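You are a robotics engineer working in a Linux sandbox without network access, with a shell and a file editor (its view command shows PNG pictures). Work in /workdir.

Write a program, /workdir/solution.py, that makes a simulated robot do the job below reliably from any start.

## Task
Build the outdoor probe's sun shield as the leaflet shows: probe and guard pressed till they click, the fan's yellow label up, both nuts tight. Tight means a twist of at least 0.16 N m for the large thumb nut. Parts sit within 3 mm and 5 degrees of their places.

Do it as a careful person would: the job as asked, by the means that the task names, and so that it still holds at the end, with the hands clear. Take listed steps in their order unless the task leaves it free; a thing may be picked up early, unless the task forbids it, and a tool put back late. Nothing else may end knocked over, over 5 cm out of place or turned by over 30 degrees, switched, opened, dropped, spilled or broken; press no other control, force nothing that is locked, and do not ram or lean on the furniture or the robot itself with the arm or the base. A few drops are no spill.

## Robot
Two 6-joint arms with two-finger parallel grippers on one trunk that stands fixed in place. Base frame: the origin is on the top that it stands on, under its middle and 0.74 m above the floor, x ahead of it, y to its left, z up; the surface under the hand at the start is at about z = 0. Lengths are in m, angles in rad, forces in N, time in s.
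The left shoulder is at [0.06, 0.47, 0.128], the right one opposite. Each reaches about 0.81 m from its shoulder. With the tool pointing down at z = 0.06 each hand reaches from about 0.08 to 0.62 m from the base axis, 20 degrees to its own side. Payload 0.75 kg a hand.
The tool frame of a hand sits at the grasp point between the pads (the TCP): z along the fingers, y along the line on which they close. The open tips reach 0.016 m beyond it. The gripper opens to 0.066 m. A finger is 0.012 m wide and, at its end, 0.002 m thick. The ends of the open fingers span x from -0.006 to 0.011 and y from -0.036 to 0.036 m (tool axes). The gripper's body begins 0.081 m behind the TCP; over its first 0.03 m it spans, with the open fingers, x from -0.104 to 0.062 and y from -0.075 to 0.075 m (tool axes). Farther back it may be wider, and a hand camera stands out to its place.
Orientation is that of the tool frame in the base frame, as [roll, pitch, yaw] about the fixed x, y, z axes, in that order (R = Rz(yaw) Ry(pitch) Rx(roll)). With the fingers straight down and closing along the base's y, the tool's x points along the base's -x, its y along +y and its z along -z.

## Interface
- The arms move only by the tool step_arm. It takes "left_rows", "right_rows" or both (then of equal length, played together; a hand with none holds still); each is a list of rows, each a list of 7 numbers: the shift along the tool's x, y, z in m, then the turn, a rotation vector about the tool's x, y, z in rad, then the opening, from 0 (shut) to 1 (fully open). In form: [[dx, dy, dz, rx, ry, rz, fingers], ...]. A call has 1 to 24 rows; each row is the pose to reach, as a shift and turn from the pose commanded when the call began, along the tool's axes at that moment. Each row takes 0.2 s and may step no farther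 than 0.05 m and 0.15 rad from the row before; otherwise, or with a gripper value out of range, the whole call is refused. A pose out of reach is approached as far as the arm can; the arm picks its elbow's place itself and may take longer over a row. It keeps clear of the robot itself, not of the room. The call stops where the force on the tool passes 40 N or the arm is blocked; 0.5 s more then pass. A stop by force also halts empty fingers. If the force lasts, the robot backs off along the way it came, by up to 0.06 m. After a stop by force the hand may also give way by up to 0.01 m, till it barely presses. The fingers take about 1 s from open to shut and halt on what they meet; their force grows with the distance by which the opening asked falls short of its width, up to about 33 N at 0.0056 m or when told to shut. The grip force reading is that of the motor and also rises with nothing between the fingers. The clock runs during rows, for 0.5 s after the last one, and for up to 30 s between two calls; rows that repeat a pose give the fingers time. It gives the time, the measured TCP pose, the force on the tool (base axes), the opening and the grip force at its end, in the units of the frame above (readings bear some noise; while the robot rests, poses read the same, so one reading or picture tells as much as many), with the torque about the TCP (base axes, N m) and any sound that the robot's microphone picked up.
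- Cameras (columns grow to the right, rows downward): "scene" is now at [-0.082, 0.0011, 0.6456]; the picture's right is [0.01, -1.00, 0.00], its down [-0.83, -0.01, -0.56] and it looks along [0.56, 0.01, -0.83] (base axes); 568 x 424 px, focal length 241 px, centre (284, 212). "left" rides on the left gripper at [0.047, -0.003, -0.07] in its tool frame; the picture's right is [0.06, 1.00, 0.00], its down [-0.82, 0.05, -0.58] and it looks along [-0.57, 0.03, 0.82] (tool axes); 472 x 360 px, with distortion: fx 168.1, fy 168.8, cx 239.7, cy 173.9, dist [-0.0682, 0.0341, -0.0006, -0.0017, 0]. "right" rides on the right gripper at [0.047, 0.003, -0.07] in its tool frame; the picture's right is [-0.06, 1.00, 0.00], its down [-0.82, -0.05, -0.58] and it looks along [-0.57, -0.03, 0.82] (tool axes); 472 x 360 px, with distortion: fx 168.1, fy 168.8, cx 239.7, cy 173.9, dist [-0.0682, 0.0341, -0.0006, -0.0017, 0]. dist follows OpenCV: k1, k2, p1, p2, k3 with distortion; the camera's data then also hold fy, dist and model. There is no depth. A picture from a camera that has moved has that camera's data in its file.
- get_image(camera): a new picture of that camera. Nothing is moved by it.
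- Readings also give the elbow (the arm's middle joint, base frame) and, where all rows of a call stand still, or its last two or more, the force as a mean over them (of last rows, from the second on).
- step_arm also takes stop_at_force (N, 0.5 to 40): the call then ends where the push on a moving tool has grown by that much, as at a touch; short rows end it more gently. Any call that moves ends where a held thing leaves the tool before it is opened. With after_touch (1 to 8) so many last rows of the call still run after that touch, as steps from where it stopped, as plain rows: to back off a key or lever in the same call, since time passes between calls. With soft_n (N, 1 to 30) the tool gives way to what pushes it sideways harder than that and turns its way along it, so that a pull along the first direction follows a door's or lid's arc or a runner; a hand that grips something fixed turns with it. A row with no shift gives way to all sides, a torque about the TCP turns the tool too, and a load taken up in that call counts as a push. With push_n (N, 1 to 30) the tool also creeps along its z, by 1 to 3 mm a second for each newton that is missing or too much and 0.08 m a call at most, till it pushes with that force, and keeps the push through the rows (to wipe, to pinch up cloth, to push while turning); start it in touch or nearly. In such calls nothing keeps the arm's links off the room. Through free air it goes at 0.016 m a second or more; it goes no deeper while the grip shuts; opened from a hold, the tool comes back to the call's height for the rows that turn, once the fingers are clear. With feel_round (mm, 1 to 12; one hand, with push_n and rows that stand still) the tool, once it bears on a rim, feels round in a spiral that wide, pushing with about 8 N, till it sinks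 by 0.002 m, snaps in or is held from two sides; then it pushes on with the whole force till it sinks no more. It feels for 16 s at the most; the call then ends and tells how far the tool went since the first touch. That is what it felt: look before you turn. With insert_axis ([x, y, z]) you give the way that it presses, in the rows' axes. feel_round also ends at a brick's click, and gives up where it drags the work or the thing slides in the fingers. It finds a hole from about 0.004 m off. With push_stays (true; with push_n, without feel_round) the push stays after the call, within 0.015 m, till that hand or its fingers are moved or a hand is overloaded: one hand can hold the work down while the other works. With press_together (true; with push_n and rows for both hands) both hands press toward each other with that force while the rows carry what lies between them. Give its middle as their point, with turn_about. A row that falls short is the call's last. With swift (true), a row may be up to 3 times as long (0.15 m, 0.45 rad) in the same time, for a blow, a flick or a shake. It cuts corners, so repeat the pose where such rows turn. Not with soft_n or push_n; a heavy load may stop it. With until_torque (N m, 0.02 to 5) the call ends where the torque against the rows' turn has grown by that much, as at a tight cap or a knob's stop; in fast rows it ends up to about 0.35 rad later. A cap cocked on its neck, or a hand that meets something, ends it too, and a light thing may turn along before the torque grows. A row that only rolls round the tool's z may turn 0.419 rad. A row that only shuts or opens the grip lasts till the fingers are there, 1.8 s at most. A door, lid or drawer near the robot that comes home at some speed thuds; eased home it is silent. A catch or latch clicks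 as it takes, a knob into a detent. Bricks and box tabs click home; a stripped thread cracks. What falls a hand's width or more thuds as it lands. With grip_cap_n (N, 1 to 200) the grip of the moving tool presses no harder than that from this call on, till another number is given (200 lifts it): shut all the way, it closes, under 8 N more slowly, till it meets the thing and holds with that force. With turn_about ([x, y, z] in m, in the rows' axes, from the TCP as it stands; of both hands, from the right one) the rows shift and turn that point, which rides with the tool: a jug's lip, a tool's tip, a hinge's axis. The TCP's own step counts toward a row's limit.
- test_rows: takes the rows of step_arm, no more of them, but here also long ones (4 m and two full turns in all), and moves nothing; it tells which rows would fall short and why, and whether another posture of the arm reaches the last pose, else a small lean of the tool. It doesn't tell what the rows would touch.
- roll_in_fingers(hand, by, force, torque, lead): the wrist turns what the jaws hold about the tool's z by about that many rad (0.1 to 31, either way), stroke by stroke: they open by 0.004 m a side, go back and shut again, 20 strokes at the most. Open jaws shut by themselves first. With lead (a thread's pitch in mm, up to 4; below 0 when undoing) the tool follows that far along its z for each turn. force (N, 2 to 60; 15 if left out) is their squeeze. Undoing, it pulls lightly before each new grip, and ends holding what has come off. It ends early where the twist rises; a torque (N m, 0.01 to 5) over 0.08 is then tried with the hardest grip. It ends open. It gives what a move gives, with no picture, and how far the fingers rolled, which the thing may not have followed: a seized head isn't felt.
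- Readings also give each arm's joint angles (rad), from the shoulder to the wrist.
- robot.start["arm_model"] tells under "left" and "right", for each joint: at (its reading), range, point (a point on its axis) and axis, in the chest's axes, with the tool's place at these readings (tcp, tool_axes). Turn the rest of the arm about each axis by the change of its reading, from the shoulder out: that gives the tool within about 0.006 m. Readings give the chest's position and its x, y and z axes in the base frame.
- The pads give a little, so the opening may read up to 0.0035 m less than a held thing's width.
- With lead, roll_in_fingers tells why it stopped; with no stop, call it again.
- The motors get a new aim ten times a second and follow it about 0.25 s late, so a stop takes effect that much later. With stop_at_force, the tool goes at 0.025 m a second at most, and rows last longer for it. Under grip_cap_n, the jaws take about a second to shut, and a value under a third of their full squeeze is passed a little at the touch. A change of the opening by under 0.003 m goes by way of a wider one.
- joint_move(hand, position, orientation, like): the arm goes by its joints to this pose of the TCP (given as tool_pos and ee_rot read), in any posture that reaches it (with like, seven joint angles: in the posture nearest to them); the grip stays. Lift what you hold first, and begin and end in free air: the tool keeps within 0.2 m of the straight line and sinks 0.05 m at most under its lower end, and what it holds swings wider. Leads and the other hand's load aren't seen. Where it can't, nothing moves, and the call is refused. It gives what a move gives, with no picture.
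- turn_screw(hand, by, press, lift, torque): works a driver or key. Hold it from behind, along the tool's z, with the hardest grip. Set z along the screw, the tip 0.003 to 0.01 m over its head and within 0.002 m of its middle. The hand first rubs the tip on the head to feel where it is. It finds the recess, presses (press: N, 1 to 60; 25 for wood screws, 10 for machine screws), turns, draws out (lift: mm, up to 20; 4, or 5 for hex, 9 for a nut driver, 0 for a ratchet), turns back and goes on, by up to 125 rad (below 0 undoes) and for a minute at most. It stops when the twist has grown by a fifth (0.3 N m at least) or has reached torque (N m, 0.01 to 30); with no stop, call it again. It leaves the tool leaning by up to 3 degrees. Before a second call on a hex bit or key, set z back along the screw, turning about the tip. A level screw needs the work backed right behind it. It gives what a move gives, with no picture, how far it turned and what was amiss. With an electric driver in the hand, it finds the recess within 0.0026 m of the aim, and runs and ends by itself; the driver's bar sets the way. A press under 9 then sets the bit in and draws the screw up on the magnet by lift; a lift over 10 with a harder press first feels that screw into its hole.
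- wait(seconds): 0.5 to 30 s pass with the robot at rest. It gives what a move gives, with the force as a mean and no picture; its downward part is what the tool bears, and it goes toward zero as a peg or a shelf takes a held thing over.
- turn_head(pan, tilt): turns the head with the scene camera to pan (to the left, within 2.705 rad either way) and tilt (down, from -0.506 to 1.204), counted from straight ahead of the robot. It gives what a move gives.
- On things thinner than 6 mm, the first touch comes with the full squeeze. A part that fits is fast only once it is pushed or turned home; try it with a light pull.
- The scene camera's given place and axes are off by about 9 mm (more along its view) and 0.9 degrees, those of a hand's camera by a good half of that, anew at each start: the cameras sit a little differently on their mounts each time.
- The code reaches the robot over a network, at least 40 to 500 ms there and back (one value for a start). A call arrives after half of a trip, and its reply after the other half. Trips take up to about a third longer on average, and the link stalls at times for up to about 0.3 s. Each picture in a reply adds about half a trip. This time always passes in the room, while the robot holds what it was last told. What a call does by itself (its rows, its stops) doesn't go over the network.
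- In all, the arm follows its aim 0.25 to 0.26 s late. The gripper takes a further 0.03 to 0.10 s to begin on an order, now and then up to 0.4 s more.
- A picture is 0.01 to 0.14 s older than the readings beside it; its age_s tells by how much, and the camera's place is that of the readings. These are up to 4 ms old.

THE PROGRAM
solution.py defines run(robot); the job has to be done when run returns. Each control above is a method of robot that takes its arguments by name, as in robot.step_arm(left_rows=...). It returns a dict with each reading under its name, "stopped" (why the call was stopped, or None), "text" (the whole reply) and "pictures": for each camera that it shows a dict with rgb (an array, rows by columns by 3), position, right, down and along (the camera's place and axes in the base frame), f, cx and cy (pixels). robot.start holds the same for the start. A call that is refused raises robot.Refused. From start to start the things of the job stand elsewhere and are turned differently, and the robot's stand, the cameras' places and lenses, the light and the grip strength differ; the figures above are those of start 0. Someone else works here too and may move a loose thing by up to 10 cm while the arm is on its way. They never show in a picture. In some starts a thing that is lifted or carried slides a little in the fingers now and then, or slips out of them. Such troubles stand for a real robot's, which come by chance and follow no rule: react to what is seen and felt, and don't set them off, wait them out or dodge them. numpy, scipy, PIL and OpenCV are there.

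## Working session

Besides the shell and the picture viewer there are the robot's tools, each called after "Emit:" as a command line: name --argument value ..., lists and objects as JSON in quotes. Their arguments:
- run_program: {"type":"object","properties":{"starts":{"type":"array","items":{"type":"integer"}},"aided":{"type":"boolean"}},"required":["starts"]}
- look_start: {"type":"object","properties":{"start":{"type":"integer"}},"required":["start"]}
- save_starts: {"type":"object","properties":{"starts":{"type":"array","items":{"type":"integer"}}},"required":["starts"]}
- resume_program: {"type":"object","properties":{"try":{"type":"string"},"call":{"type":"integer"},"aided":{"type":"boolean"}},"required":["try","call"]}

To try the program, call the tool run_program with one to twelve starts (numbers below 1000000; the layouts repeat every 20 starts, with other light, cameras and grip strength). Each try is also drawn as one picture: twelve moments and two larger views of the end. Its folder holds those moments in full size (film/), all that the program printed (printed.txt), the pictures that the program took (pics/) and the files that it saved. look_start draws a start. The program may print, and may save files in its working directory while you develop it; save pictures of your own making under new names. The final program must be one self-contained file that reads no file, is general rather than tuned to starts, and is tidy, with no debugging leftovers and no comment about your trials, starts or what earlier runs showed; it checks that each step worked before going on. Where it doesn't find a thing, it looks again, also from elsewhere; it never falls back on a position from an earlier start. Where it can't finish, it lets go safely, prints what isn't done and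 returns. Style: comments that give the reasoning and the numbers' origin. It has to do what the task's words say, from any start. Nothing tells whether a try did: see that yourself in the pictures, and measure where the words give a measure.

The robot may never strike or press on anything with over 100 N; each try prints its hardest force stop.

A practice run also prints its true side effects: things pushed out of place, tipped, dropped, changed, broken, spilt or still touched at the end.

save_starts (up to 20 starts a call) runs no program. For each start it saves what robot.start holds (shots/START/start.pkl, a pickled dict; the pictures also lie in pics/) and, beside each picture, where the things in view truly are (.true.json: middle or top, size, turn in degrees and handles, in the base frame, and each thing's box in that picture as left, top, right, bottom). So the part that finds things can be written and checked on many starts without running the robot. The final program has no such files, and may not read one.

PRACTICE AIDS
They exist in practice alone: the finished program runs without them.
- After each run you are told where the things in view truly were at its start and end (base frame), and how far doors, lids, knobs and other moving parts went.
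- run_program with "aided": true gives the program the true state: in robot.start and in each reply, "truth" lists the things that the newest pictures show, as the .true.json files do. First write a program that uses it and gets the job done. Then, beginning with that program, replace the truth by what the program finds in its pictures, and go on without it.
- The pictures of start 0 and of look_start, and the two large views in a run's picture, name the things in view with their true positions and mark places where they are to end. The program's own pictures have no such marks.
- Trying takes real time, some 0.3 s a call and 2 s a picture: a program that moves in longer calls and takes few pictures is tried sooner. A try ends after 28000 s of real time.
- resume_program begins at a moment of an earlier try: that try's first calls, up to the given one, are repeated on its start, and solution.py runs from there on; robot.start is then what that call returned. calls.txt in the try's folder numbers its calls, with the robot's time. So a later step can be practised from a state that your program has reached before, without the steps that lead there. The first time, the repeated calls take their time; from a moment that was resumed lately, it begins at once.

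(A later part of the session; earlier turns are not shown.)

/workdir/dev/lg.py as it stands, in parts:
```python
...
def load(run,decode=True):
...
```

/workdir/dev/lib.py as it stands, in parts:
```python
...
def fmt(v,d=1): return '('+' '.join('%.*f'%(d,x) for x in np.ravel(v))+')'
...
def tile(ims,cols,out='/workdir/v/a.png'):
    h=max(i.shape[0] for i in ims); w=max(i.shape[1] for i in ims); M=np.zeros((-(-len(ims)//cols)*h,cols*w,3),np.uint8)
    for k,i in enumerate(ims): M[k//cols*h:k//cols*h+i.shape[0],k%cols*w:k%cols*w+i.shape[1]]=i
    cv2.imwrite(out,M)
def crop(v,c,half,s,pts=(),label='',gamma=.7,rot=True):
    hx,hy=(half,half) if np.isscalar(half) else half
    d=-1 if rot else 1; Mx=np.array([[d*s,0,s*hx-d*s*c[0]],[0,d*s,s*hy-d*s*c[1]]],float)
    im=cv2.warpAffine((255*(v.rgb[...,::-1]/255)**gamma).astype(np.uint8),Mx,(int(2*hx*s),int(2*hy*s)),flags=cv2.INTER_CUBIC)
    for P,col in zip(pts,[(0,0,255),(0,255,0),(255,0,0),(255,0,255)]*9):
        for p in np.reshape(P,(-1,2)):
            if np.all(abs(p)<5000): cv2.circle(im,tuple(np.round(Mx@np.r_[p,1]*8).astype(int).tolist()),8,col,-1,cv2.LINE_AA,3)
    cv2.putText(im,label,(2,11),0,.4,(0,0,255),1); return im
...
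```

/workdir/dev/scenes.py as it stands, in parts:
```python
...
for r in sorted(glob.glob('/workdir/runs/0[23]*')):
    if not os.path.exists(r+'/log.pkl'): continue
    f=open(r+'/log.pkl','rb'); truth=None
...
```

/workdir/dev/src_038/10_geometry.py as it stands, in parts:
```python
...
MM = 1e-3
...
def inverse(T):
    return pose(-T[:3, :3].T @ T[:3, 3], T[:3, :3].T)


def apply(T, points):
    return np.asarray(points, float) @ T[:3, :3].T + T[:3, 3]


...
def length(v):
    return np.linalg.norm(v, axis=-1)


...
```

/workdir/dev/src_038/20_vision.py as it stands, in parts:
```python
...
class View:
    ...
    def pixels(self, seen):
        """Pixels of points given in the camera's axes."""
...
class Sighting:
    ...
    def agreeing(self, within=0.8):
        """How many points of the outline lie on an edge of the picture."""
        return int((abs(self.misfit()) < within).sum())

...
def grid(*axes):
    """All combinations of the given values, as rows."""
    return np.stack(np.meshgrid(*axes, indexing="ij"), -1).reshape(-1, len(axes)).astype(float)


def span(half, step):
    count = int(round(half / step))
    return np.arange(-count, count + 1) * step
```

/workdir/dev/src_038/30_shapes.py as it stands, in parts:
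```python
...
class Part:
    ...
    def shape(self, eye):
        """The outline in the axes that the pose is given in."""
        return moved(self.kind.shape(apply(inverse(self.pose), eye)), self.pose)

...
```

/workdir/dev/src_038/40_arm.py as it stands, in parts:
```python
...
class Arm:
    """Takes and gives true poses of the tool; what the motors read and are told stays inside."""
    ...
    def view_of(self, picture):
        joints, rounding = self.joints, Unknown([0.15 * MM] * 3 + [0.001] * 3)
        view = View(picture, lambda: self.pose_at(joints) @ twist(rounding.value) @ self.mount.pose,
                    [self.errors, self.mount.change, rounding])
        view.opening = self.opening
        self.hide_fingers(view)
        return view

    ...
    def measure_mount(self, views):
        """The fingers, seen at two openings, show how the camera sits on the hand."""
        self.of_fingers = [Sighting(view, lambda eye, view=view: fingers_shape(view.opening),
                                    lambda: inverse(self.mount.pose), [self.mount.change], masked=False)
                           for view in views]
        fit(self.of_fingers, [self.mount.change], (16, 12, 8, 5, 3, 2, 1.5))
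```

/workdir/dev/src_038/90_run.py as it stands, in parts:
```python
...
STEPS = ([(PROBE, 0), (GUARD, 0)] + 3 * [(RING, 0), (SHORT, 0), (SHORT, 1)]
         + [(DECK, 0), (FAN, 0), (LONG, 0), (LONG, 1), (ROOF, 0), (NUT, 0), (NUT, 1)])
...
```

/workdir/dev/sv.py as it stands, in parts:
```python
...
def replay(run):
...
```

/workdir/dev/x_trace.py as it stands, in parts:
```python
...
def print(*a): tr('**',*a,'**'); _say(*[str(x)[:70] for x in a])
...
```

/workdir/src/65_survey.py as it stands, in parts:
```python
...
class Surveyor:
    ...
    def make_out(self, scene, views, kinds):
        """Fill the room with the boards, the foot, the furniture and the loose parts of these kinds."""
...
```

View /workdir/v/a.png

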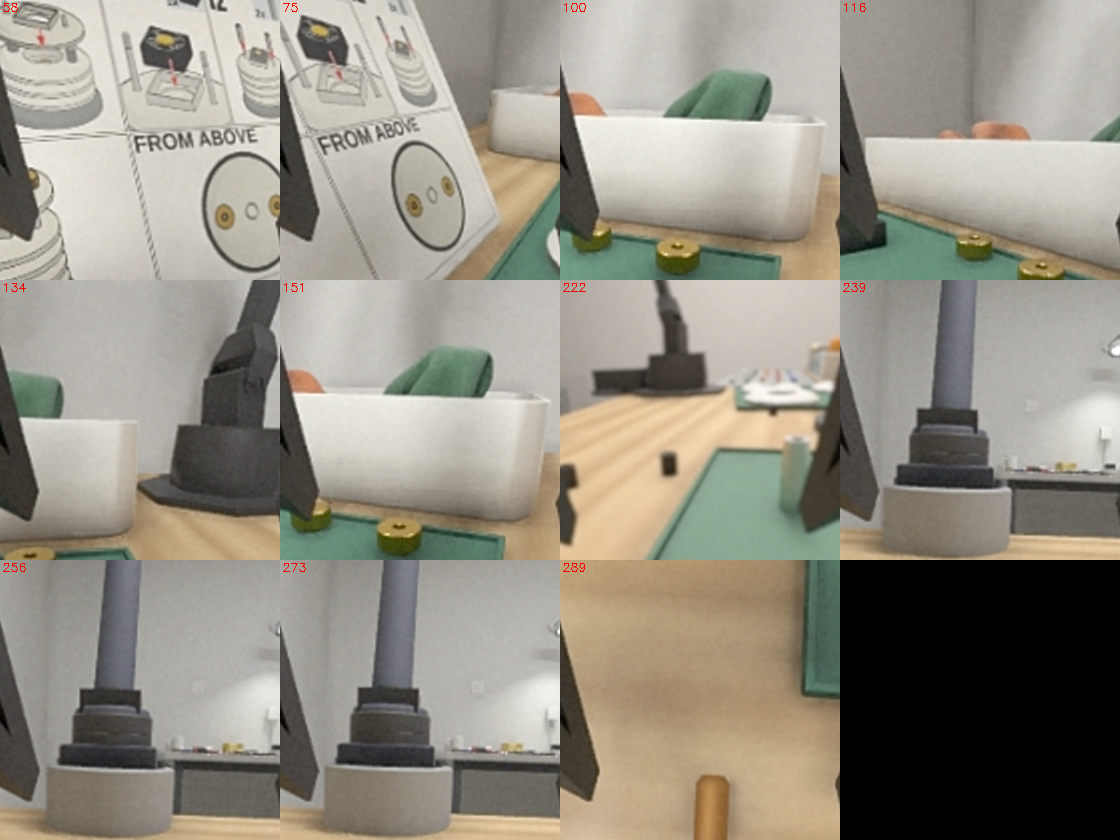

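```bash
cd /workdir; cat src/65_survey.py | sed -n 1,150p; cat dev/sv.py
```

```text
# ----------------------------------------------------------------------------
# Looking round: what is where, and how the arms' readings err
# ----------------------------------------------------------------------------

# Where the hands look from (fingertips' x and y, heading, lean): above the rods' height, so that
# between them they see the whole table within reach, nearly every place from two sides or more.
LOOKOUTS = {"left": [(0.32, 0.28, 120, 12), (0.27, 0.29, 80, 10), (0.36, 0.32, 30, 12), (0.37, 0.40, 5, 12),
                     (0.31, 0.27, -60, 15), (0.36, 0.28, -120, 12), (0.46, 0.16, -15, 20), (0.44, 0.02, -80, 20),
                     (0.29, 0.04, -50, 20), (0.20, 0.06, -110, 15), (0.22, 0.19, -175, 12)],
            "right": [(0.30, -0.22, -75, 10), (0.37, -0.29, 10, 12), (0.50, -0.29, -5, 25), (0.56, -0.22, 25, 30),
                      (0.42, -0.10, 35, 22), (0.28, -0.28, 90, 12), (0.31, -0.13, 75, 20), (0.19, -0.14, 120, 15),
                      (0.23, -0.26, 175, 12)]}
OVER_RODS = ROD_TOP + 0.03


class Surveyor:
    def __init__(self, robot):
        self.robot = robot
        self.arms = self.left, self.right = Arm(robot, "left"), Arm(robot, "right")
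        self.room = Room()
        self.head = None  # the scene camera's pose
        self.open_table = None  # the cells on which parts can lie
        self.first_views, self.stack_view = [], None  # the table at first, and the stack before the part in hand
        self.rounds = 0  # how often the table was searched for the part in hand

    def park(self, arm):
        """Straight ahead of its own shoulder, an arm is out of the other's way and out of sight."""
        rest = pose(SHOULDER[arm.side] + (0.28, 0, 0.11), hand_rotation(0))
        if apart(arm.goal, rest)[0] > 0.04:
            self.room.travel(arm, rest)

    def go(self, arm, goal):
        self.park(self.right if arm is self.left else self.left)
        self.room.travel(arm, goal)

    def look_from_head(self):
        for arm in self.arms:
            self.park(arm)
        if self.head is None:
            self.robot.turn_head(pan=0.0, tilt=1.1)  # the whole table is then in the picture
        picture = self.robot.get_image(camera="scene")["pictures"]["scene"]
        if self.head is None:
            axes = np.c_[picture["right"], picture["down"], picture["along"]]
            self.head = Body(pose(picture["position"], rot_exp(rot_log(axes))), [0.012] * 3 + [0.9 * DEG] * 3)
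        return View(picture, lambda: self.head.pose, [self.head.change])

    def look_round(self, aside=0.0):
        """The scene camera's view, and both hands' views turned aside by this much."""
        scene, views = self.look_from_head(), []
        for arm in (self.right, self.left):
            own = []
            for x, y, heading, lean in LOOKOUTS[arm.side]:
                arm.fingers = WIDEST
                self.go(arm, arm.raised(pinching((x, y, ROD_TOP), heading * DEG + aside, lean * DEG), OVER_RODS))
                own.append(arm.look())
                if len(own) == len(LOOKOUTS[arm.side]) - 2 and not self.first_views:
                    arm.grip(0.02, rest=2)  # from here the fingers show well against the room
                    arm.measure_mount([own[-1], arm.look()])
            for view in own:
                arm.hide_fingers(view)
            views += own
        return scene, views

    def on_ray(self, place):
        """Where a thing is that the scene camera, in its given pose, seems to show at this place."""
        eye, ray = self.head.pose[:3, 3], self.head.pose[:3, :3] @ apply(inverse(self.head.guess), place[:3, 3])
        return pose(eye + ray * (place[2, 3] - eye[2]) / ray[2], place[:3, :3])

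    def align(self, views, landmarks):
        """Make the hands' near views agree roughly with the scene camera.

        That puts things up to 3 cm off and a wrist may be 7 degrees off, which makes 25 pixels and
        more. Outlines may then settle on their neighbours' edges, so other beginnings are tried.
        """
        def tied(view, shape, place):
            return Sighting(view, shape, lambda: inverse(view.place()) @ self.on_ray(place), view.unknowns + [head])

        head, reaches = self.head.change, (28, 24, 20, 16, 12, 8, 5, 3)
        sightings = [tied(view, shape, place) for shape, place in landmarks for view in views
                     if apart(view.place(), place)[0] < 0.45]
        for errors in (self.right.errors, self.left.errors):
            own, fits = [sighting for sighting in sightings if errors in sighting.unknowns], []
            for wrist in sorted(grid(*3 * [span(1.5, 1.5)]), key=length):
                head.value, errors.value = np.zeros(6), errors.mean + np.pad(wrist, (3, 6)) * errors.spread
                fits.append((fit(own, [errors, head], reaches), errors.value))
                if fits[-1][0] > 0.7:  # on the wrong edges the share stays near a half or below
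                    break
            errors.value = max(fits, key=lambda result: result[0])[1]
        fit(sightings, [head] + [arm.errors for arm in self.arms], reaches[2:])

    def calibrate(self, scene, views, landmarks):
        """Learn the cameras' and arms' errors from (shape, rough pose) pairs; gives their true poses."""
        self.align(views, landmarks)
        bodies = [Body(self.on_ray(place), ON_THE_FLAT) for _, place in landmarks]
        sightings = [sight(view, shape, body) for (shape, _), body in zip(landmarks, bodies) for view in views + [scene]
                     if view is scene or apart(view.place(), body.pose)[0] < 0.6]
        unknowns = [body.change for body in bodies] + [self.head.change] + [arm.errors for arm in self.arms]
        fit(sightings, unknowns, (8, 6, 4, 3))
        unknowns += [arm.mount.change for arm in self.arms] + [view.unknowns[-1] for view in views]
        share = fit(sightings + self.left.of_fingers + self.right.of_fingers, unknowns, (3, 2, 1.5))
        for arm in self.arms:
            arm.goal = arm.pose_at(arm.wanted)
        if share < 0.6:
            raise Setback("the pictures do not agree with each other")
        return [levelled(body.pose, body.guess[2, 3]) for body in bodies]

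    def make_out(self, scene, views, kinds):
        """Fill the room with the boards, the foot, the furniture and the loose parts of these kinds."""
        room, plate_kinds = self.room, [kind for kind in kinds if kind in PLATES]
        self.head.change.value = np.zeros(6)
        room.boards = find_boards(scene)
        foot = find_discs(scene, foot_rim, 1)
        plates = [room.on_ground(place[:3, 3]) for place in find_discs(scene, plate_rim, len(plate_kinds), foot)]
        foot, *places = self.calibrate(scene, views, [(foot_rim, foot[0])] + [(plate_rim, place) for place in plates]
                                       + [(board_shape, board) for board in room.boards])
        plates, room.boards = places[:len(plates)], places[len(plates):]
        self.turn_stack(views, foot)
        room.loose = name_plates(views + [scene], plates, plate_kinds)

        plain = find_open_table(scene)
        room.furniture = furniture_round(plain)
        # The trunk and the arms' black bases would pass for parts.
        off_robot = (length(TABLE) > 0.056) & ((TABLE[..., 0] > 0.23) | (abs(TABLE[..., 1]) < 0.36))
        self.open_table = ndimage.binary_erosion(plain, iterations=3) & off_robot
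        uncovered = np.all([length((TABLE - thing.position)[..., :2]) > FOOT_RADIUS
                            for thing in room.loose + [room.stack]], 0)
        small, room.clutter = find_small_parts(views, room, self.open_table & uncovered,
                                               [kind for kind in kinds if kind not in PLATES])
        room.loose, self.first_views = room.loose + small, views
        missing = list(kinds)
        for part in room.loose:
            missing.remove(part.kind)
        for kind in missing:
            room.lose(Part(kind, room.stack.pose))

    def turn_stack(self, views, place):
        """Put the stack there, turned as its rods show; they keep their numbers."""
        stack = self.room.stack
        turns = turned(upright(*place[:2, 3], 0, yaw_of(stack.pose) - np.pi / 2), np.pi, 2 * DEG)
        stack.pose = search(nearest_views(views, place[:3, 3] + UP * 0.06), stack.shape, turns)[1]

    def measure_stack(self, view):
        """Gives whether the stack shows within a centimetre of where it was."""
        stack = self.room.stack
        turns = [stack.pose @ upright(0, 0, 0, yaw) for yaw in span(12 * DEG, 2 * DEG)]
        share, place = settle([view], stack.shape, [stack.pose, search([view], stack.shape, turns, 0.01)[1]],
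                              [2 * MM, 2 * MM, 0.1 * MM, FIXED, FIXED, 0.04], (5, 3, 2, 1.5))
        if share > 0.4:
# replays the survey of a logged run offline: b,scene,views,truth = replay(run)
exec(open('/workdir/dev/lib.py').read())
def replay(run):
    L=lg.load(run)
    class R: start=L[0][2]
    b=Builder(R); A={a.side:a for a in b.arms}; V=[]; T=[]
    for name,kw,o in L:
        for t in o.get('truth') or []:
            if t['name'] in KIND and not any(u['name']==t['name'] and length(np.subtract(u['centre'],t['centre']))<.006 for u in T): T.append(t)
        if 'left_tool_pos' in o:
            for a in b.arms: a.note(o)
        if name=='get_image':
            c=kw['camera']; p=o['pictures'][c]
            if c=='scene': sp=p
            elif A[c].opening<.03: A[c].measure_mount([V[-1],A[c].view_of(p)])
            else: V.append(A[c].view_of(p)); V[-1].arm=A[c]
            if len(V)==(20 if run>='031' else 16): break
    for v in V: v.arm.hide_fingers(v)
    b.head=Body(pose(sp['position'],rot_exp(rot_log(np.c_[sp['right'],sp['down'],sp['along']]))),[.012]*3+[.9*DEG]*3)
    return b,View(sp,lambda:b.head.pose,[b.head.change]),V,T
def true_parts(b,T):
    P=[p for p in b.room.loose if p.kind in PLATES]
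    big=np.array([t['centre'][:2] for t in T if KIND[t['name']] in PLATES]); got=np.array([min(P,key=lambda p:length(p.position[:2]-x)).position[:2] for x in big])
    zb,zg=big@(1,1j),got@(1,1j); k=((zg-zg.mean())*np.conj(zb-zb.mean())).sum(); k/=abs(k); out=[]
    for t in T: z=(np.dot(t['centre'][:2],(1,1j))-zb.mean())*k+zg.mean(); out.append(Part(KIND[t['name']],upright(z.real,z.imag,t['foot_top_z'][0],t['yaw']*DEG+np.angle(k)))); out[-1].tilt=t['tilt']
    return out
G=[]
_g=guess_at
def guess_at(v,k,p,h): r=_g(v,k,p,h); G.append((*r,k)); return r
def report(run):
    G.clear()
    b,scene,V,T=replay(run); t=time.process_time(); b.make_out(scene,V,[k for k,_ in STEPS]); P=true_parts(b,T); bad=[]; E=[]; Y=[]
    for p in P:
        c=[q for q in b.room.loose if q.kind is p.kind]
        q=min(c,key=lambda q:length(q.position-p.position)) if c else None
        if q is None or length(q.position-p.position)>.005: bad.append(p.kind.name+fmt(p.position*1e3,0)+(fmt((q.position-p.position)*1e3,0) if q else ''))
        else:
            E.append(length(q.position-p.position)*1e3)
            if p.kind.period: Y.append((abs(wrap(yaw_of(q.pose)-yaw_of(p.pose),p.kind.period))/DEG,p.kind.name))
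    for q in b.room.loose: q.score=([g[0] for g in G if g[1] is q.pose]+[1])[0]
    low=min((q for q in b.room.loose if q.kind not in PLATES),key=lambda q:q.score)
    f=max((g for g in G if all(q.gap_to(g[1][:3,3])>g[2].radius/2 for q in b.room.loose)),key=lambda g:g[0])
    print(run[9:],'%.0fs'%(time.process_time()-t),len(P),len(b.room.loose)+1,len(b.room.boards),'err %.1f yaw %.0f %s'%(max(E),*max(Y)),'low',low.kind.name,'%.2f'%low.score,'false',f[2].name,'%.2f'%f[0],fmt(f[1][:2,3]*1e3,0),bad,[(p.kind.name,p.tilt) for p in P if p.tilt>2],flush=True)
    return b,scene,V,T
if __name__=='__main__' and sys.argv[0].endswith('sv.py'):
    import resource
    for r in sys.argv[1:]:
        b=report(os.path.basename(r))[0]; b.robot=None
        for a in b.arms: a.robot=None; a.of_fingers=[]; a.reply=None
        _P(open('/workdir/runs/%s/room.pkl'%os.path.basename(r),'wb')).dump((b,0))
    print('rss',resource.getrusage(0).ru_maxrss//1024)
def cached(run):
    b,scene,V,T=replay(run); c=load_ck(run+'/room.pkl')
    for a,x in zip(b.arms,c.arms): a.errors.value=x.errors.value; a.mount.change.value=x.mount.change.value
    b.head.change.value=c.head.change.value; b.room=c.room; b.open_table=c.open_table
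    return b,scene,V,true_parts(b,T)
```

```bash
cd /workdir; cat src/20_vision.py; grep -n "def fingers_shape" -A22 src/30_shapes.py
```

```text
# ----------------------------------------------------------------------------
# Pictures, and fitting outlines to their edges
# ----------------------------------------------------------------------------

class Unknown:
    """A few numbers to be fitted, with what is expected of them beforehand."""

    def __init__(self, spread, mean=None):
        self.spread = np.array(spread, float)
        self.mean = np.zeros(len(self.spread)) if mean is None else np.array(mean, float)
        self.value = self.mean.copy()


class Body:
    """A pose to be fitted: a guess, a shift along the parent's axes and a turn in place."""

    def __init__(self, guess, spread):
        self.guess, self.change = guess, Unknown(spread)

    @property
    def pose(self):
        change = self.change.value
        return pose(self.guess[:3, 3] + change[:3], rot_exp(change[3:]) @ self.guess[:3, :3])


class View:
    """One picture with its lens; `place` gives its camera's pose from the `unknowns`."""

    def __init__(self, picture, place, unknowns):
        self.rgb = np.asarray(picture["rgb"], np.float32)
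        self.focal = np.array([picture["f"], picture.get("fy", picture["f"])])
        # The given centre counts from the picture's corner, indices from a pixel's middle.
        self.centre = np.array([picture["cx"], picture["cy"]]) - 0.5
        self.distortion = np.array(picture.get("dist", np.zeros(5)), float)
        self.place, self.unknowns = place, unknowns
        self.hidden = np.zeros(self.rgb.shape[:2], bool)
        self.earlier = None  # a view from about the same place, to tell what has changed

    def pixels(self, seen):
        """Pixels of points given in the camera's axes."""
        flat = seen[..., :2] / np.maximum(seen[..., 2:], 2 * MM)
        x, y = np.clip(flat[..., 0], -4, 4), np.clip(flat[..., 1], -4, 4)
        k1, k2, p1, p2 = self.distortion[:4]
        r2 = x * x + y * y
        gain = 1 + k1 * r2 + k2 * r2 * r2
        bent = np.stack([x * gain + 2 * p1 * x * y + p2 * (r2 + 2 * x * x),
                         y * gain + p1 * (r2 + 2 * y * y) + 2 * p2 * x * y], -1)
        return bent * self.focal + self.centre

    def project(self, points):
        return self.pixels(apply(inverse(self.place()), points))

    def hide(self, seen):
        """Leave out what lies behind a convex thing with these points (camera's axes)."""
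        corners = np.clip(self.pixels(seen[seen[:, 2] > 8 * MM]), -2000, 2000).round().astype(np.int32)
        if len(corners):
            covered = cv2.fillConvexPoly(np.zeros(self.hidden.shape, np.uint8), cv2.convexHull(corners), 1)
            self.hidden |= cv2.dilate(covered, np.ones((3, 3))) > 0

    def without(self, hulls):
        """A copy that leaves out these things (points in the room) and what lies behind them."""
        view = copy.copy(self)
        view.hidden = self.hidden.copy()
        for hull in hulls:
            view.hide(apply(inverse(self.place()), hull))
        return view

    def shows(self, pixels, border=3):
        rows, columns = self.hidden.shape
        u, v = np.round(pixels[..., 0]), np.round(pixels[..., 1])
        inside = (u >= border) & (u < columns - border) & (v >= border) & (v < rows - border)
        return inside & ~self.hidden[np.clip(v, 0, rows - 1).astype(int), np.clip(u, 0, columns - 1).astype(int)]


def sample(image, pixels):
    """The image's values between its pixels."""
    flat = np.asarray(pixels, np.float32).reshape(-1, 2)
    rows = np.pad(flat, ((0, 256 - len(flat) % 256), (0, 0))).reshape(-1, 256, 2)  # remap wants a picture's shape
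    values = cv2.remap(image, rows, None, cv2.INTER_LINEAR, borderMode=cv2.BORDER_REPLICATE)
    return values.reshape(-1, *image.shape[2:])[:len(flat)].reshape(np.shape(pixels)[:-1] + image.shape[2:])


# How an edge changes from outside to inside, as weights on red, green and blue. White stands
# out from both wood and green board in blue; bare metal mirrors the room, so any change counts.
LIGHTER = (0.0, 0.35, 0.65)
DARKER = (-0.45, -0.45, -0.1)
DULLER = (0.0, -0.35, -0.65)
BRONZE = (0.6, -0.3, -1.1)  # on shaded wood it differs in colour alone
YELLOW = (0.5, 0.5, -0.3)
GREENER = (-0.9, 0.9, 0.0)
ANY = (0.0, 0.0, 0.0)


def outline(points, along, outward, contrast):
    """Edge points as rows: place, direction of the edge, outward direction, contrast."""
    return np.hstack([np.broadcast_to(np.asarray(part, float), np.shape(points))
                      for part in (points, along, outward, contrast)])


def circle(radius, height, count, contrast, centre=(0.0, 0.0)):
    angles = (np.arange(count) + 0.5) * 2 * np.pi / count
    outward = np.stack([np.cos(angles), np.sin(angles), 0 * angles], 1)
    return outline(outward * radius + (*centre, height), np.cross(UP, outward), outward, contrast)


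def segment(start, end, outward, count, contrast):
    start, end = np.array(start, float), np.array(end, float)
    share = (np.arange(count)[:, None] + 0.5) / count
    return outline(start + (end - start) * share, unit(end - start), outward, contrast)


def facing(edges, eye, rise=0.0):
    """How squarely the wall at each edge point faces the eye; `rise` tips the wall upward."""
    normal = edges[:, 6:9] * np.cos(rise) + UP * np.sin(rise)
    return (unit(eye - edges[:, :3]) * normal).sum(1)


def flanks(radius, bottom, top, eye, count, contrast, centre=(0.0, 0.0)):
    """The two straight sides of an upright cylinder as seen from the eye."""
    toward = eye[:2] - centre
    half = np.arccos(min(1.0, radius / (length(toward) + 1e-9)))
    sides = []
    for angle in np.arctan2(toward[1], toward[0]) + np.array([half, -half]):
        outward = np.array([np.cos(angle), np.sin(angle), 0])
        foot = outward * radius + (*centre, 0)
        sides.append(segment(foot + UP * bottom, foot + UP * top, outward, count, contrast))
    return np.vstack(sides)[:2 * count if half > 0.7 else 0]


def clear_of(edges, eye, radius, bottom, top, centre=(0.0, 0.0)):
    """The edge points that an upright cylinder does not hide from the eye."""
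    start, ray = edges[:, :3], eye - edges[:, :3]
    climb = np.where(abs(ray[:, 2]) < 1e-9, 1e-9, ray[:, 2])
    ends = np.sort(np.clip(np.stack([bottom - start[:, 2], top - start[:, 2]]) / climb, 0, 1), 0)
    offset = start[:, :2] - centre
    nearest = np.clip(-(offset * ray[:, :2]).sum(1) / ((ray[:, :2] ** 2).sum(1) + 1e-12), *ends)
    return edges[(ends[1] <= ends[0]) | (length(offset + ray[:, :2] * nearest[:, None]) > radius)]


def edge_pixels(view, relative, edges):
    """Pixels and outward normals of edge points on a thing at `relative` to the camera."""
    def at(points):
        return view.pixels(apply(relative, points))
    pixels = at(edges[:, :3])
    along = unit(at(edges[:, :3] + 1e-4 * edges[:, 3:6]) - pixels)
    normals = np.stack([along[:, 1], -along[:, 0]], 1)
    side = ((at(edges[:, :3] + 1e-4 * edges[:, 6:9]) - pixels) * normals).sum(1)
    return pixels, normals * np.where(side < 0, -1, 1)[:, None]


def contrast_of(change, weights):
    """How strongly a change of colour from outside to inside is the expected one."""
    return np.where(weights.any(-1), (change * weights).sum(-1), length(change) / np.sqrt(3))


class Sighting:
    """An outline in one view. `relative` gives the thing's pose in the camera's axes."""

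    FAINTEST = 4.0  # grey levels per pixel: about twice what the grain alone gives

    def __init__(self, view, shape, relative, unknowns, masked=True):
        self.view, self.shape, self.relative, self.unknowns = view, shape, relative, unknowns
        self.masked = masked
        self.expected = 0
        self.points = self.found = self.normals = self.weights = None

    def match(self, reach):
        """Look for the picture's edge within `reach` pixels of each point of the outline."""
        relative = self.relative()
        edges = self.shape(inverse(relative)[:3, 3])
        edges = edges[apply(relative, edges[:, :3])[:, 2] > 0.02]
        pixels, normals = edge_pixels(self.view, relative, edges)
        if self.masked:
            shown = self.view.shows(pixels)
        else:
            shown = np.all((pixels > 3) & (pixels < np.array(self.view.hidden.shape[::-1]) - 4), 1)
        edges, pixels, normals = edges[shown], pixels[shown], normals[shown]
        steps = np.arange(-reach - 2.5, reach + 2.51, 0.5)
        profile = sample(self.view.rgb, pixels[:, None] + normals[:, None] * steps[:, None])
        slope = contrast_of(-2 * np.gradient(profile, axis=1), edges[:, None, 9:])
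        best = np.argmax(slope * np.exp(-0.5 * (steps / reach) ** 2) * (abs(steps) <= reach), 1)
        offset, peak = steps[best], slope[np.arange(len(best)), best]
        for _ in range(4):  # the edge lies at the centre of weight of the slope round its peak
            mass = np.maximum(slope - 0.3 * peak[:, None], 0) * np.clip(2.2 - abs(steps - offset[:, None]), 0, 1)
            offset = (mass * steps).sum(1) / (mass.sum(1) + 1e-9)
        good = peak > self.FAINTEST
        self.expected = len(edges)
        self.points, self.normals = edges[good, :3], normals[good]
        self.found = (pixels + normals * offset[:, None])[good]
        self.weights = np.minimum(peak[good] / (4 * self.FAINTEST), 1)

    def misfit(self, nudge=0.0):
        seen = apply(self.relative(), self.points) + nudge
        return ((self.view.pixels(seen) - self.found) * self.normals).sum(1)

    def agreeing(self, within=0.8):
        """How many points of the outline lie on an edge of the picture."""
        return int((abs(self.misfit()) < within).sum())

    def slopes(self, unknown):
        """How the misfit changes with each number of an unknown, in units of its spread."""
        relative, misfit = self.relative(), self.misfit()
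        by_place = np.stack([self.misfit(1e-5 * axis) - misfit for axis in np.eye(3)], 1) / 1e-5
        columns = []
        for k, spread in enumerate(unknown.spread):
            unknown.value[k] += 0.01 * spread
            columns.append((apply(self.relative() - relative, self.points) * by_place).sum(1) / 0.01)
            unknown.value[k] -= 0.01 * spread
        return np.stack(columns, 1)


def sight(view, shape, body):
    """A sighting of a thing that stands in the room."""
    return Sighting(view, shape, lambda: inverse(view.place()) @ body.pose, view.unknowns + [body.change])


def fit(sightings, unknowns, reaches=(3, 2, 1.5, 1.5)):
    """Move the unknowns till the outlines lie on the edges; gives the share that then do."""
    ends = np.cumsum([0] + [len(u.spread) for u in unknowns])
    slots = {u: np.arange(a, b) for u, a, b in zip(unknowns, ends, ends[1:])}
    for reach in reaches:
        blocks = []
        for sighting in sightings:
            sighting.match(reach)
            free = [u for u in sighting.unknowns if u in slots]
            if free and len(sighting.points):
                blocks.append((np.concatenate([slots[u] for u in free]), sighting.misfit(), sighting.weights,
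                               np.hstack([sighting.slopes(u) for u in free])))
        surprise = np.concatenate([(u.value - u.mean) / u.spread for u in unknowns])
        step = np.zeros(ends[-1])
        for tolerance in (reach / 2, reach / 3, reach / 5):  # reweighted, so stray edges drop out
            normal, pull = np.eye(ends[-1]), surprise.copy()
            for slot, misfit, weights, slopes in blocks:
                # Neighbouring points err together, so each is trusted to half a pixel only.
                trust = weights / 0.5**2 / (1 + ((misfit + slopes @ step[slot]) / tolerance) ** 2)
                normal[np.ix_(slot, slot)] += slopes.T @ (slopes * trust[:, None])
                pull[slot] += slopes.T @ (trust * misfit)
            step = -np.linalg.solve(normal, pull)
        for u in unknowns:
            u.value += step[slots[u]] * u.spread
    return sum(s.agreeing() for s in sightings) / max(1, sum(s.expected for s in sightings))


def edge_score(view, relative, edges, shifts, gap):
    """For each shift of a thing (camera's axes): how much of its outline shows within `gap` pixels, 0 to 1."""
    pixels, normals = edge_pixels(view, relative, edges)
    pixels = view.pixels(apply(relative, edges[:, :3]) + shifts[:, None])
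    along = np.stack([-normals[:, 1], normals[:, 0]], 1)
    across = contrast_of(sample(view.rgb, pixels - gap * normals) - sample(view.rgb, pixels + gap * normals),
                         edges[:, 9:])
    # An edge that merely crosses the outline changes along it too, and is discounted by that.
    astray = length(sample(view.rgb, pixels - gap * along) - sample(view.rgb, pixels + gap * along)) / np.sqrt(3)
    shown = view.shows(pixels)
    score = np.maximum(across - astray, 0) / (abs(across) + 12)
    return (score * shown).sum(1) / np.maximum(shown.sum(1), 0.5 * len(edges) + 1)


def grid(*axes):
    """All combinations of the given values, as rows."""
    return np.stack(np.meshgrid(*axes, indexing="ij"), -1).reshape(-1, len(axes)).astype(float)


def span(half, step):
    count = int(round(half / step))
    return np.arange(-count, count + 1) * step
141:def fingers_shape(opening):
142-    """In the tool's axes: the far inner edge, the near outer edge and the end of each finger."""
143-    edges = np.vstack([segment(np.multiply(start, MM), np.multiply(end, MM), outward, count, DARKER)
144-                       for start, end, outward, count in (((-2, 0.2, 13.5), (-21, 5.5, -38.6), (-0.7, -0.7, 0), 24),
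145-                                                          ((9, 2.3, 14.5), (15.2, 16, -16.4), (0.7, 0.7, 0), 24),
146-                                                          ((0, 0, 15.9), (8, 0, 15.9), (0, -0.7, 0.7), 5))])
147-    edges[:, 1] += opening / 2
148-    return np.vstack([edges, edges * ([1, -1, 1] * 3 + [1, 1, 1])])
149-
150-
151-class Kind:
152-    """A sort of part (sizes in mm, angles in degrees).
153-
154-    The fingers close round one of `grips` (how far off the part's axis, how high, how wide), leaning
155-    by one of `leans`; the best come first. `square_on` is the step between the headings that the
156-    shape allows them, and `period` the least turn after which the part looks the same; 0 stands
157-    for any. After a fall it lies tipped by about one of `tilts`.
158-    """
159-
160-    def __init__(self, name, shape, radius, height, grips, leans, tilts, square_on=0, period=0):
161-        self.name, self.shape = name, shape
162-        self.radius, self.height, self.width = radius * MM, height * MM, grips[0][2] * MM
163-        self.grips, self.leans, self.tilts = np.array(grips) * MM, np.array(leans) * DEG, np.array(tilts) * DEG
```

```bash
cd /workdir; cat > /tmp/a.py <<'EOF'
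exec(open('dev/sv.py').read())
for r in sorted(glob.glob('runs/03[0-9]_*5'))+sorted(glob.glob('runs/02[6-9]_*5')):
    if int(r[-3:])%20!=5 or not os.path.exists(r+'/log.pkl'): continue
    L=lg.load('./'+r,False)
    for n,kw,o in L:
        if n=='note' and kw['tag']=='cal': print(r[5:],kw['side'],fmt(kw['errors']*1e3,0),fmt(kw['mount']*1e3,1))
_fit=fit
def fit(s,u,r=(3,2,1.5,1.5)):
    x=_fit(s,u,r)
    c=sys._getframe(1).f_code.co_name
    if c in('align','calibrate','measure_mount'): print(c,len(s),'%.2f'%x,fmt(u[0].value*1e3,0) if c!='calibrate' else fmt(b.left.errors.value*1e3,0)+fmt(b.left.mount.change.value*1e3,1))
    if c=='calibrate':
        global S; S=s
    return x
b,scene,V,T=replay('039_start205')
_cal=Surveyor.calibrate
class Done(Exception): pass
def cal(b,*a): r=_cal(b,*a); print([fmt(p[:3,3]*1e3,0) for p in r]); raise Done
Surveyor.calibrate=cal
try: b.make_out(scene,V,[k for k,_ in STEPS])
except Done: pass
print('head',fmt(b.head.change.value*1e3,0))
ims=[]
for v in V+[scene]:
    ss=[s for s in S if s.view is v and s.masked]
    print(getattr(getattr(v,'arm',None),'side','scene'),[(s.agreeing(),s.expected) for s in ss if s.expected])
    if getattr(v,'arm',None) is b.left:
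        pts=[v.pixels(apply(s.relative(),s.shape(inverse(s.relative())[:3,3])[:,:3])) for s in ss if s.expected]
        ims.append(crop(v,(236,180),(236,180),1,[np.vstack(pts)] if pts else []))
tile(ims[:9],3)
EOF
OMP_NUM_THREADS=1 python /tmp/a.py
```

```text
031_start165 left (-2 -9 3 0 -12 25 2 -0 -0 3 5 -0) (8.6 -2.6 0.7 -0.2 2.4 5.2)
031_start165 right (3 3 -7 -14 -3 -121 1 0 3 -6 3 0) (3.3 5.2 -6.6 2.4 -1.4 -2.8)
032_start185 left (0 -8 4 0 -14 24 -1 -1 0 4 4 0) (-1.2 -3.8 1.8 4.1 -4.4 -4.9)
032_start185 right (6 8 -10 -17 -3 -120 -1 -1 3 -3 3 1) (-2.4 -4.6 5.2 -5.3 -17.2 5.6)
039_start205 left (-2 -11 6 2 -14 7 2 -3 -14 5 6 -0) (3.1 7.0 -2.7 4.0 2.3 17.6)
039_start205 right (3 5 -6 -14 -8 -121 -0 -2 5 -7 2 0) (7.0 -2.1 3.6 -8.3 2.0 -5.9)
028_start125 left (0 -6 3 -0 -11 25 2 3 -1 3 1 0) (5.4 -0.7 -6.6 4.9 1.7 -1.9)
028_start125 right (5 7 -15 -13 3 -121 2 3 1 -6 2 1) (2.6 -0.6 2.5 -1.0 2.5 3.4)
029_start145 left (1 -8 5 -0 -12 25 2 3 -1 3 1 0) (-2.0 -1.8 6.1 -1.6 0.3 -1.7)
029_start145 right (5 8 -10 -13 -3 -122 2 4 3 -4 1 1) (2.0 -0.0 3.0 -3.9 -1.0 -11.5)
measure_mount 2 0.96 (7 -2 4 -5 4 -4)
measure_mount 2 0.26 (4 7 -7 4 -2 9)
align 25 0.95 (-5 7 -9 -13 -1 -120 -8 -3 5 -7 -0 -1)
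align 76 0.72 (-15 -16 5 -0 -12 17 3 -2 -17 8 15 -2)
align 101 0.72 (-3 7 4 -1 6 -7)
calibrate 133 0.91 (-2 -25 3 1 -7 15 3 -4 -20 13 13 -0)(3.9 6.8 -6.6 4.5 -2.3 9.3)
calibrate 137 0.92 (-2 -11 6 2 -14 7 2 -3 -14 5 6 -0)(3.1 7.0 -2.7 4.0 2.3 17.6)
['(381 103 -0)', '(283 303 5)', '(422 320 5)', '(266 442 5)', '(405 459 5)', '(435 -86 5)', '(370 -151 0)', '(344 381 0)']
head (-10 8 6 -5 -5 2)
right [(23, 23), (30, 31)]
right [(44, 44), (36, 36), (32, 32)]
right [(7, 7), (15, 15)]
right [(14, 14), (11, 11)]
right [(80, 82), (13, 22), (15, 16), (51, 51), (27, 27), (5, 11)]
right [(65, 67), (33, 33), (40, 56)]
right [(80, 82), (37, 37), (35, 36), (60, 60), (35, 35)]
right [(81, 84), (12, 24), (11, 11), (22, 22)]
right [(21, 21)]
left [(60, 60), (47, 47), (51, 51), (26, 26), (46, 46)]
left [(60, 60), (45, 45), (49, 50), (28, 28), (48, 48)]
left [(21, 21), (26, 26), (60, 60), (45, 45), (45, 45), (34, 34)]
left [(29, 29), (15, 15), (60, 60), (16, 16), (60, 60), (31, 32)]
left [(82, 83), (31, 31), (60, 60), (29, 39), (28, 39), (26, 26)]
left [(59, 59), (60, 60), (29, 29), (14, 14), (14, 27), (28, 28)]
left [(25, 25), (16, 16), (29, 30), (23, 23), (7, 9)]
left [(13, 13), (60, 60), (51, 53)]
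left [(54, 58), (40, 40), (50, 50)]
left [(17, 17), (34, 35), (37, 37)]
left [(25, 25), (13, 13), (11, 11), (17, 17)]
scene [(80, 82), (60, 60), (60, 60), (60, 60), (60, 60), (60, 60), (63, 64), (51, 64)]
```

View /workdir/v/a.png

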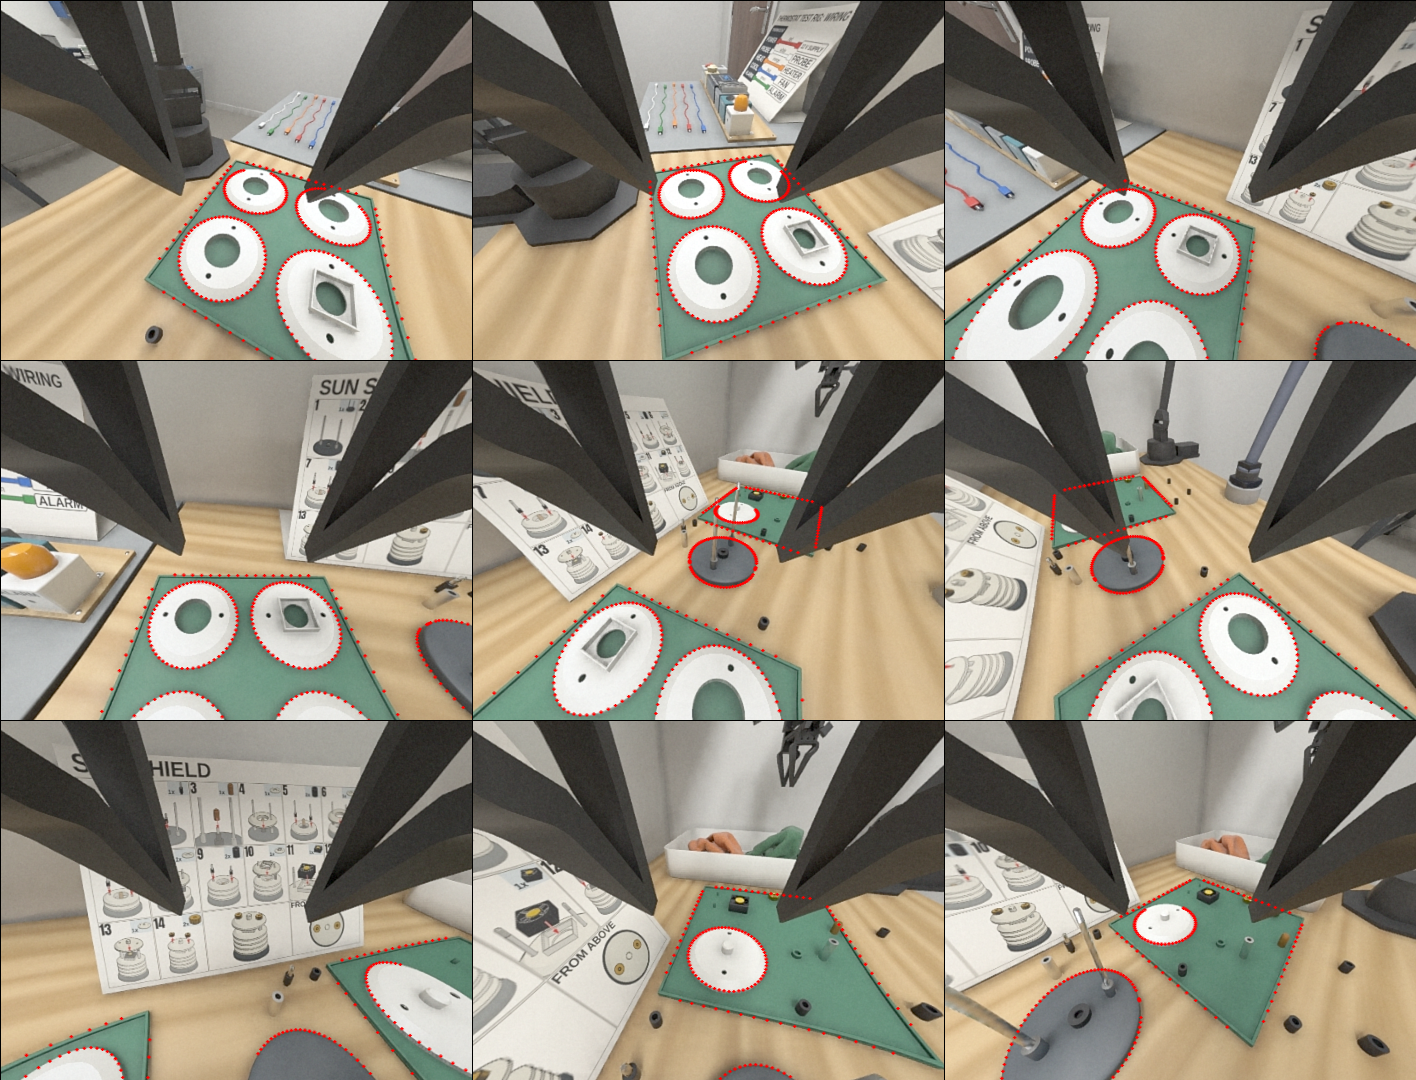

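```bash
cd /workdir; cat dev/un.py; cat > /tmp/g.py <<'EOF'
exec(open('dev/lib.py').read())
D=[]
for r in sorted(glob.glob('runs/0[23][0-9]_*')):
    if r<'runs/026' or not os.path.exists(r+'/log.pkl'): continue
    f=open(r+'/log.pkl','rb'); last=None; start=None; k=0
    while k<2:
        try: n,kw,o=pickle.load(f)
        except Exception: break
        if n=='start': start={k:v for k,v in o.items() if k not in('pictures','truth')}
        if start['time_s']>0: break
        if 'left_opening' in o: rd=o
        if n=='get_image' and kw['camera']!='scene':
            c=kw['camera']; cur=(o['pictures'][c],rd[c+'_opening'])
            if cur[1]<.03: D.append((r[5:],c,start,[last,cur])); k+=1
            last=cur
pickle.dump(D,open('/tmp/mounts.pkl','wb')); print(len(D))
EOF
OMP_NUM_THREADS=1 python /tmp/g.py
cat > /tmp/a.py <<'EOF'
exec(open('dev/lib.py').read())
D=pickle.load(open('/tmp/mounts.pkl','rb')); out=[]
for r,c,start,ps in D:
    class R: pass
    R.start=start; a=Arm(R,c); V=[]
    for p,op in ps:
        a.opening=op; V.append(a.view_of(dict(p,rgb=cv2.imdecode(p['rgb'],1))))
    a.measure_mount(V); s0=fit(a.of_fingers,[a.mount.change],(1.5,)); v0=a.mount.change.value.copy(); F=[]
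    for off in grid(*3*[span(9*MM,9*MM)]):
        a.mount.change.value=np.pad(off,(0,3)); F.append((fit(a.of_fingers,[a.mount.change],(16,12,8,5,3,2,1.5)),a.mount.change.value))
    s,v=max(F,key=lambda f:f[0]); wrong=[f[0] for f in F if length((f[1]-v)[:3])>1.5*MM]
    out.append((s0,s,max(wrong+[0]),27-len(wrong),r,c,fmt(v*1e3,0),v))
for o in sorted(out,key=lambda o:o[0])[:8]: print('%.2f %.2f %.2f %d %s %s %s'%o[:7])
print()
for o in sorted(out,key=lambda o:-o[2])[:5]: print('%.2f %.2f %.2f %d %s %s %s'%o[:7])
print(min(o[3] for o in out), np.std([o[7] for o in out],0)*1e3, np.abs([o[7] for o in out]).max(0)*1e3)
EOF
time OMP_NUM_THREADS=1 python /tmp/a.py
```

```text
# views of an unaided clean run, rebuilt from pics/*.json: b,V = unaided(run)
exec(open('/workdir/dev/lib.py').read())
import json
def picture(f):
    p=json.load(open(f[:-4]+'.json')); p['rgb']=cv2.imread(f)[...,::-1]; return p
def cam_pose(p): return pose(p['position'],rot_exp(rot_log(np.c_[p['right'],p['down'],p['along']])))
def unaided(run,upto=1e9,survey=True):
    class R: start=lg.load('/workdir/runs/035_start188')[0][2] if not os.path.exists('/tmp/start.pkl') else pickle.load(open('/tmp/start.pkl','rb'))
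    pickle.dump(R.start,open('/tmp/start.pkl','wb'))
    b=Job(R); A={a.side:a for a in b.arms}; files={}
    for f in glob.glob('/workdir/runs/%s/pics/*.png'%run):
        n,c=os.path.basename(f)[:-4].split('_')
        if 0<int(n)<=upto: files[int(n)]=(f,c)
    ns=sorted(files); b.head=Body(cam_pose(picture(files[ns[0]][0])),[.012]*3+[.9*DEG]*3)
    def get(n,opening=WIDEST):
        f,c=files[n]; p=picture(f)
        if c=='scene': v=View(p,lambda:b.head.pose,[b.head.change])
        else:
            a=A[c]; a.joints=backward(shifted(cam_pose(p)@inverse(MOUNT[c]),-SHOULDER[c])); a.opening=opening; v=a.view_of(p); v.arm=a
        v.n=n; v.c=c; return v
    scene=get(ns[0]); V=[]
    for side,own in (('right',ns[1:11]),('left',ns[11:23])):
        vs=[get(n,.02 if n==own[-3] else WIDEST) for n in own]; A[side].measure_mount(vs[-4:-2]); del vs[-3]
        for v in vs: A[side].hide_fingers(v)
        V+=vs
    if survey: b.make_out(scene,V,[k for k,_ in STEPS])
    b.scene,b.V,b.get,b.ns=scene,V,get,ns
    return b
134
0.26 0.96 0.26 8 039_start205 left (6 6 11 3 2 -1)
0.50 0.98 0.50 9 030_start156 left (1 6 19 -5 -6 -12)
0.87 0.87 0.42 11 032_start186 right (-4 4 4 -3 1 8)
0.90 0.90 0.46 10 031_start164 right (3 -8 6 10 7 -2)
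0.90 0.90 0.32 11 039_start206 left (-8 -7 4 -11 -4 -8)
0.91 0.90 0.41 11 031_start159 right (1 3 -9 -5 4 -5)
0.91 0.91 0.59 11 035_start191 right (2 3 -6 12 -7 1)
0.91 0.91 0.40 13 039_start268 left (-5 -3 7 -5 -1 -5)

0.99 0.99 0.60 14 026_start113 right (8 3 -3 3 -2 -3)
0.97 0.97 0.59 10 030_start156 right (-3 2 3 4 -0 6)
0.94 0.94 0.59 10 039_start217 right (-4 3 0 1 1 -1)
0.97 0.97 0.59 12 032_start185 left (-1 -4 2 2 -2 -6)
0.91 0.91 0.59 11 035_start191 right (2 3 -6 12 -7 1)
8 [  4.5   3.4   5.4   5.6   5.0   6.0] [ 10.2   7.7  19.3  16.8  16.4  16.7]
real	1m42.967s
user	1m42.743s
sys	0m0.208s
```

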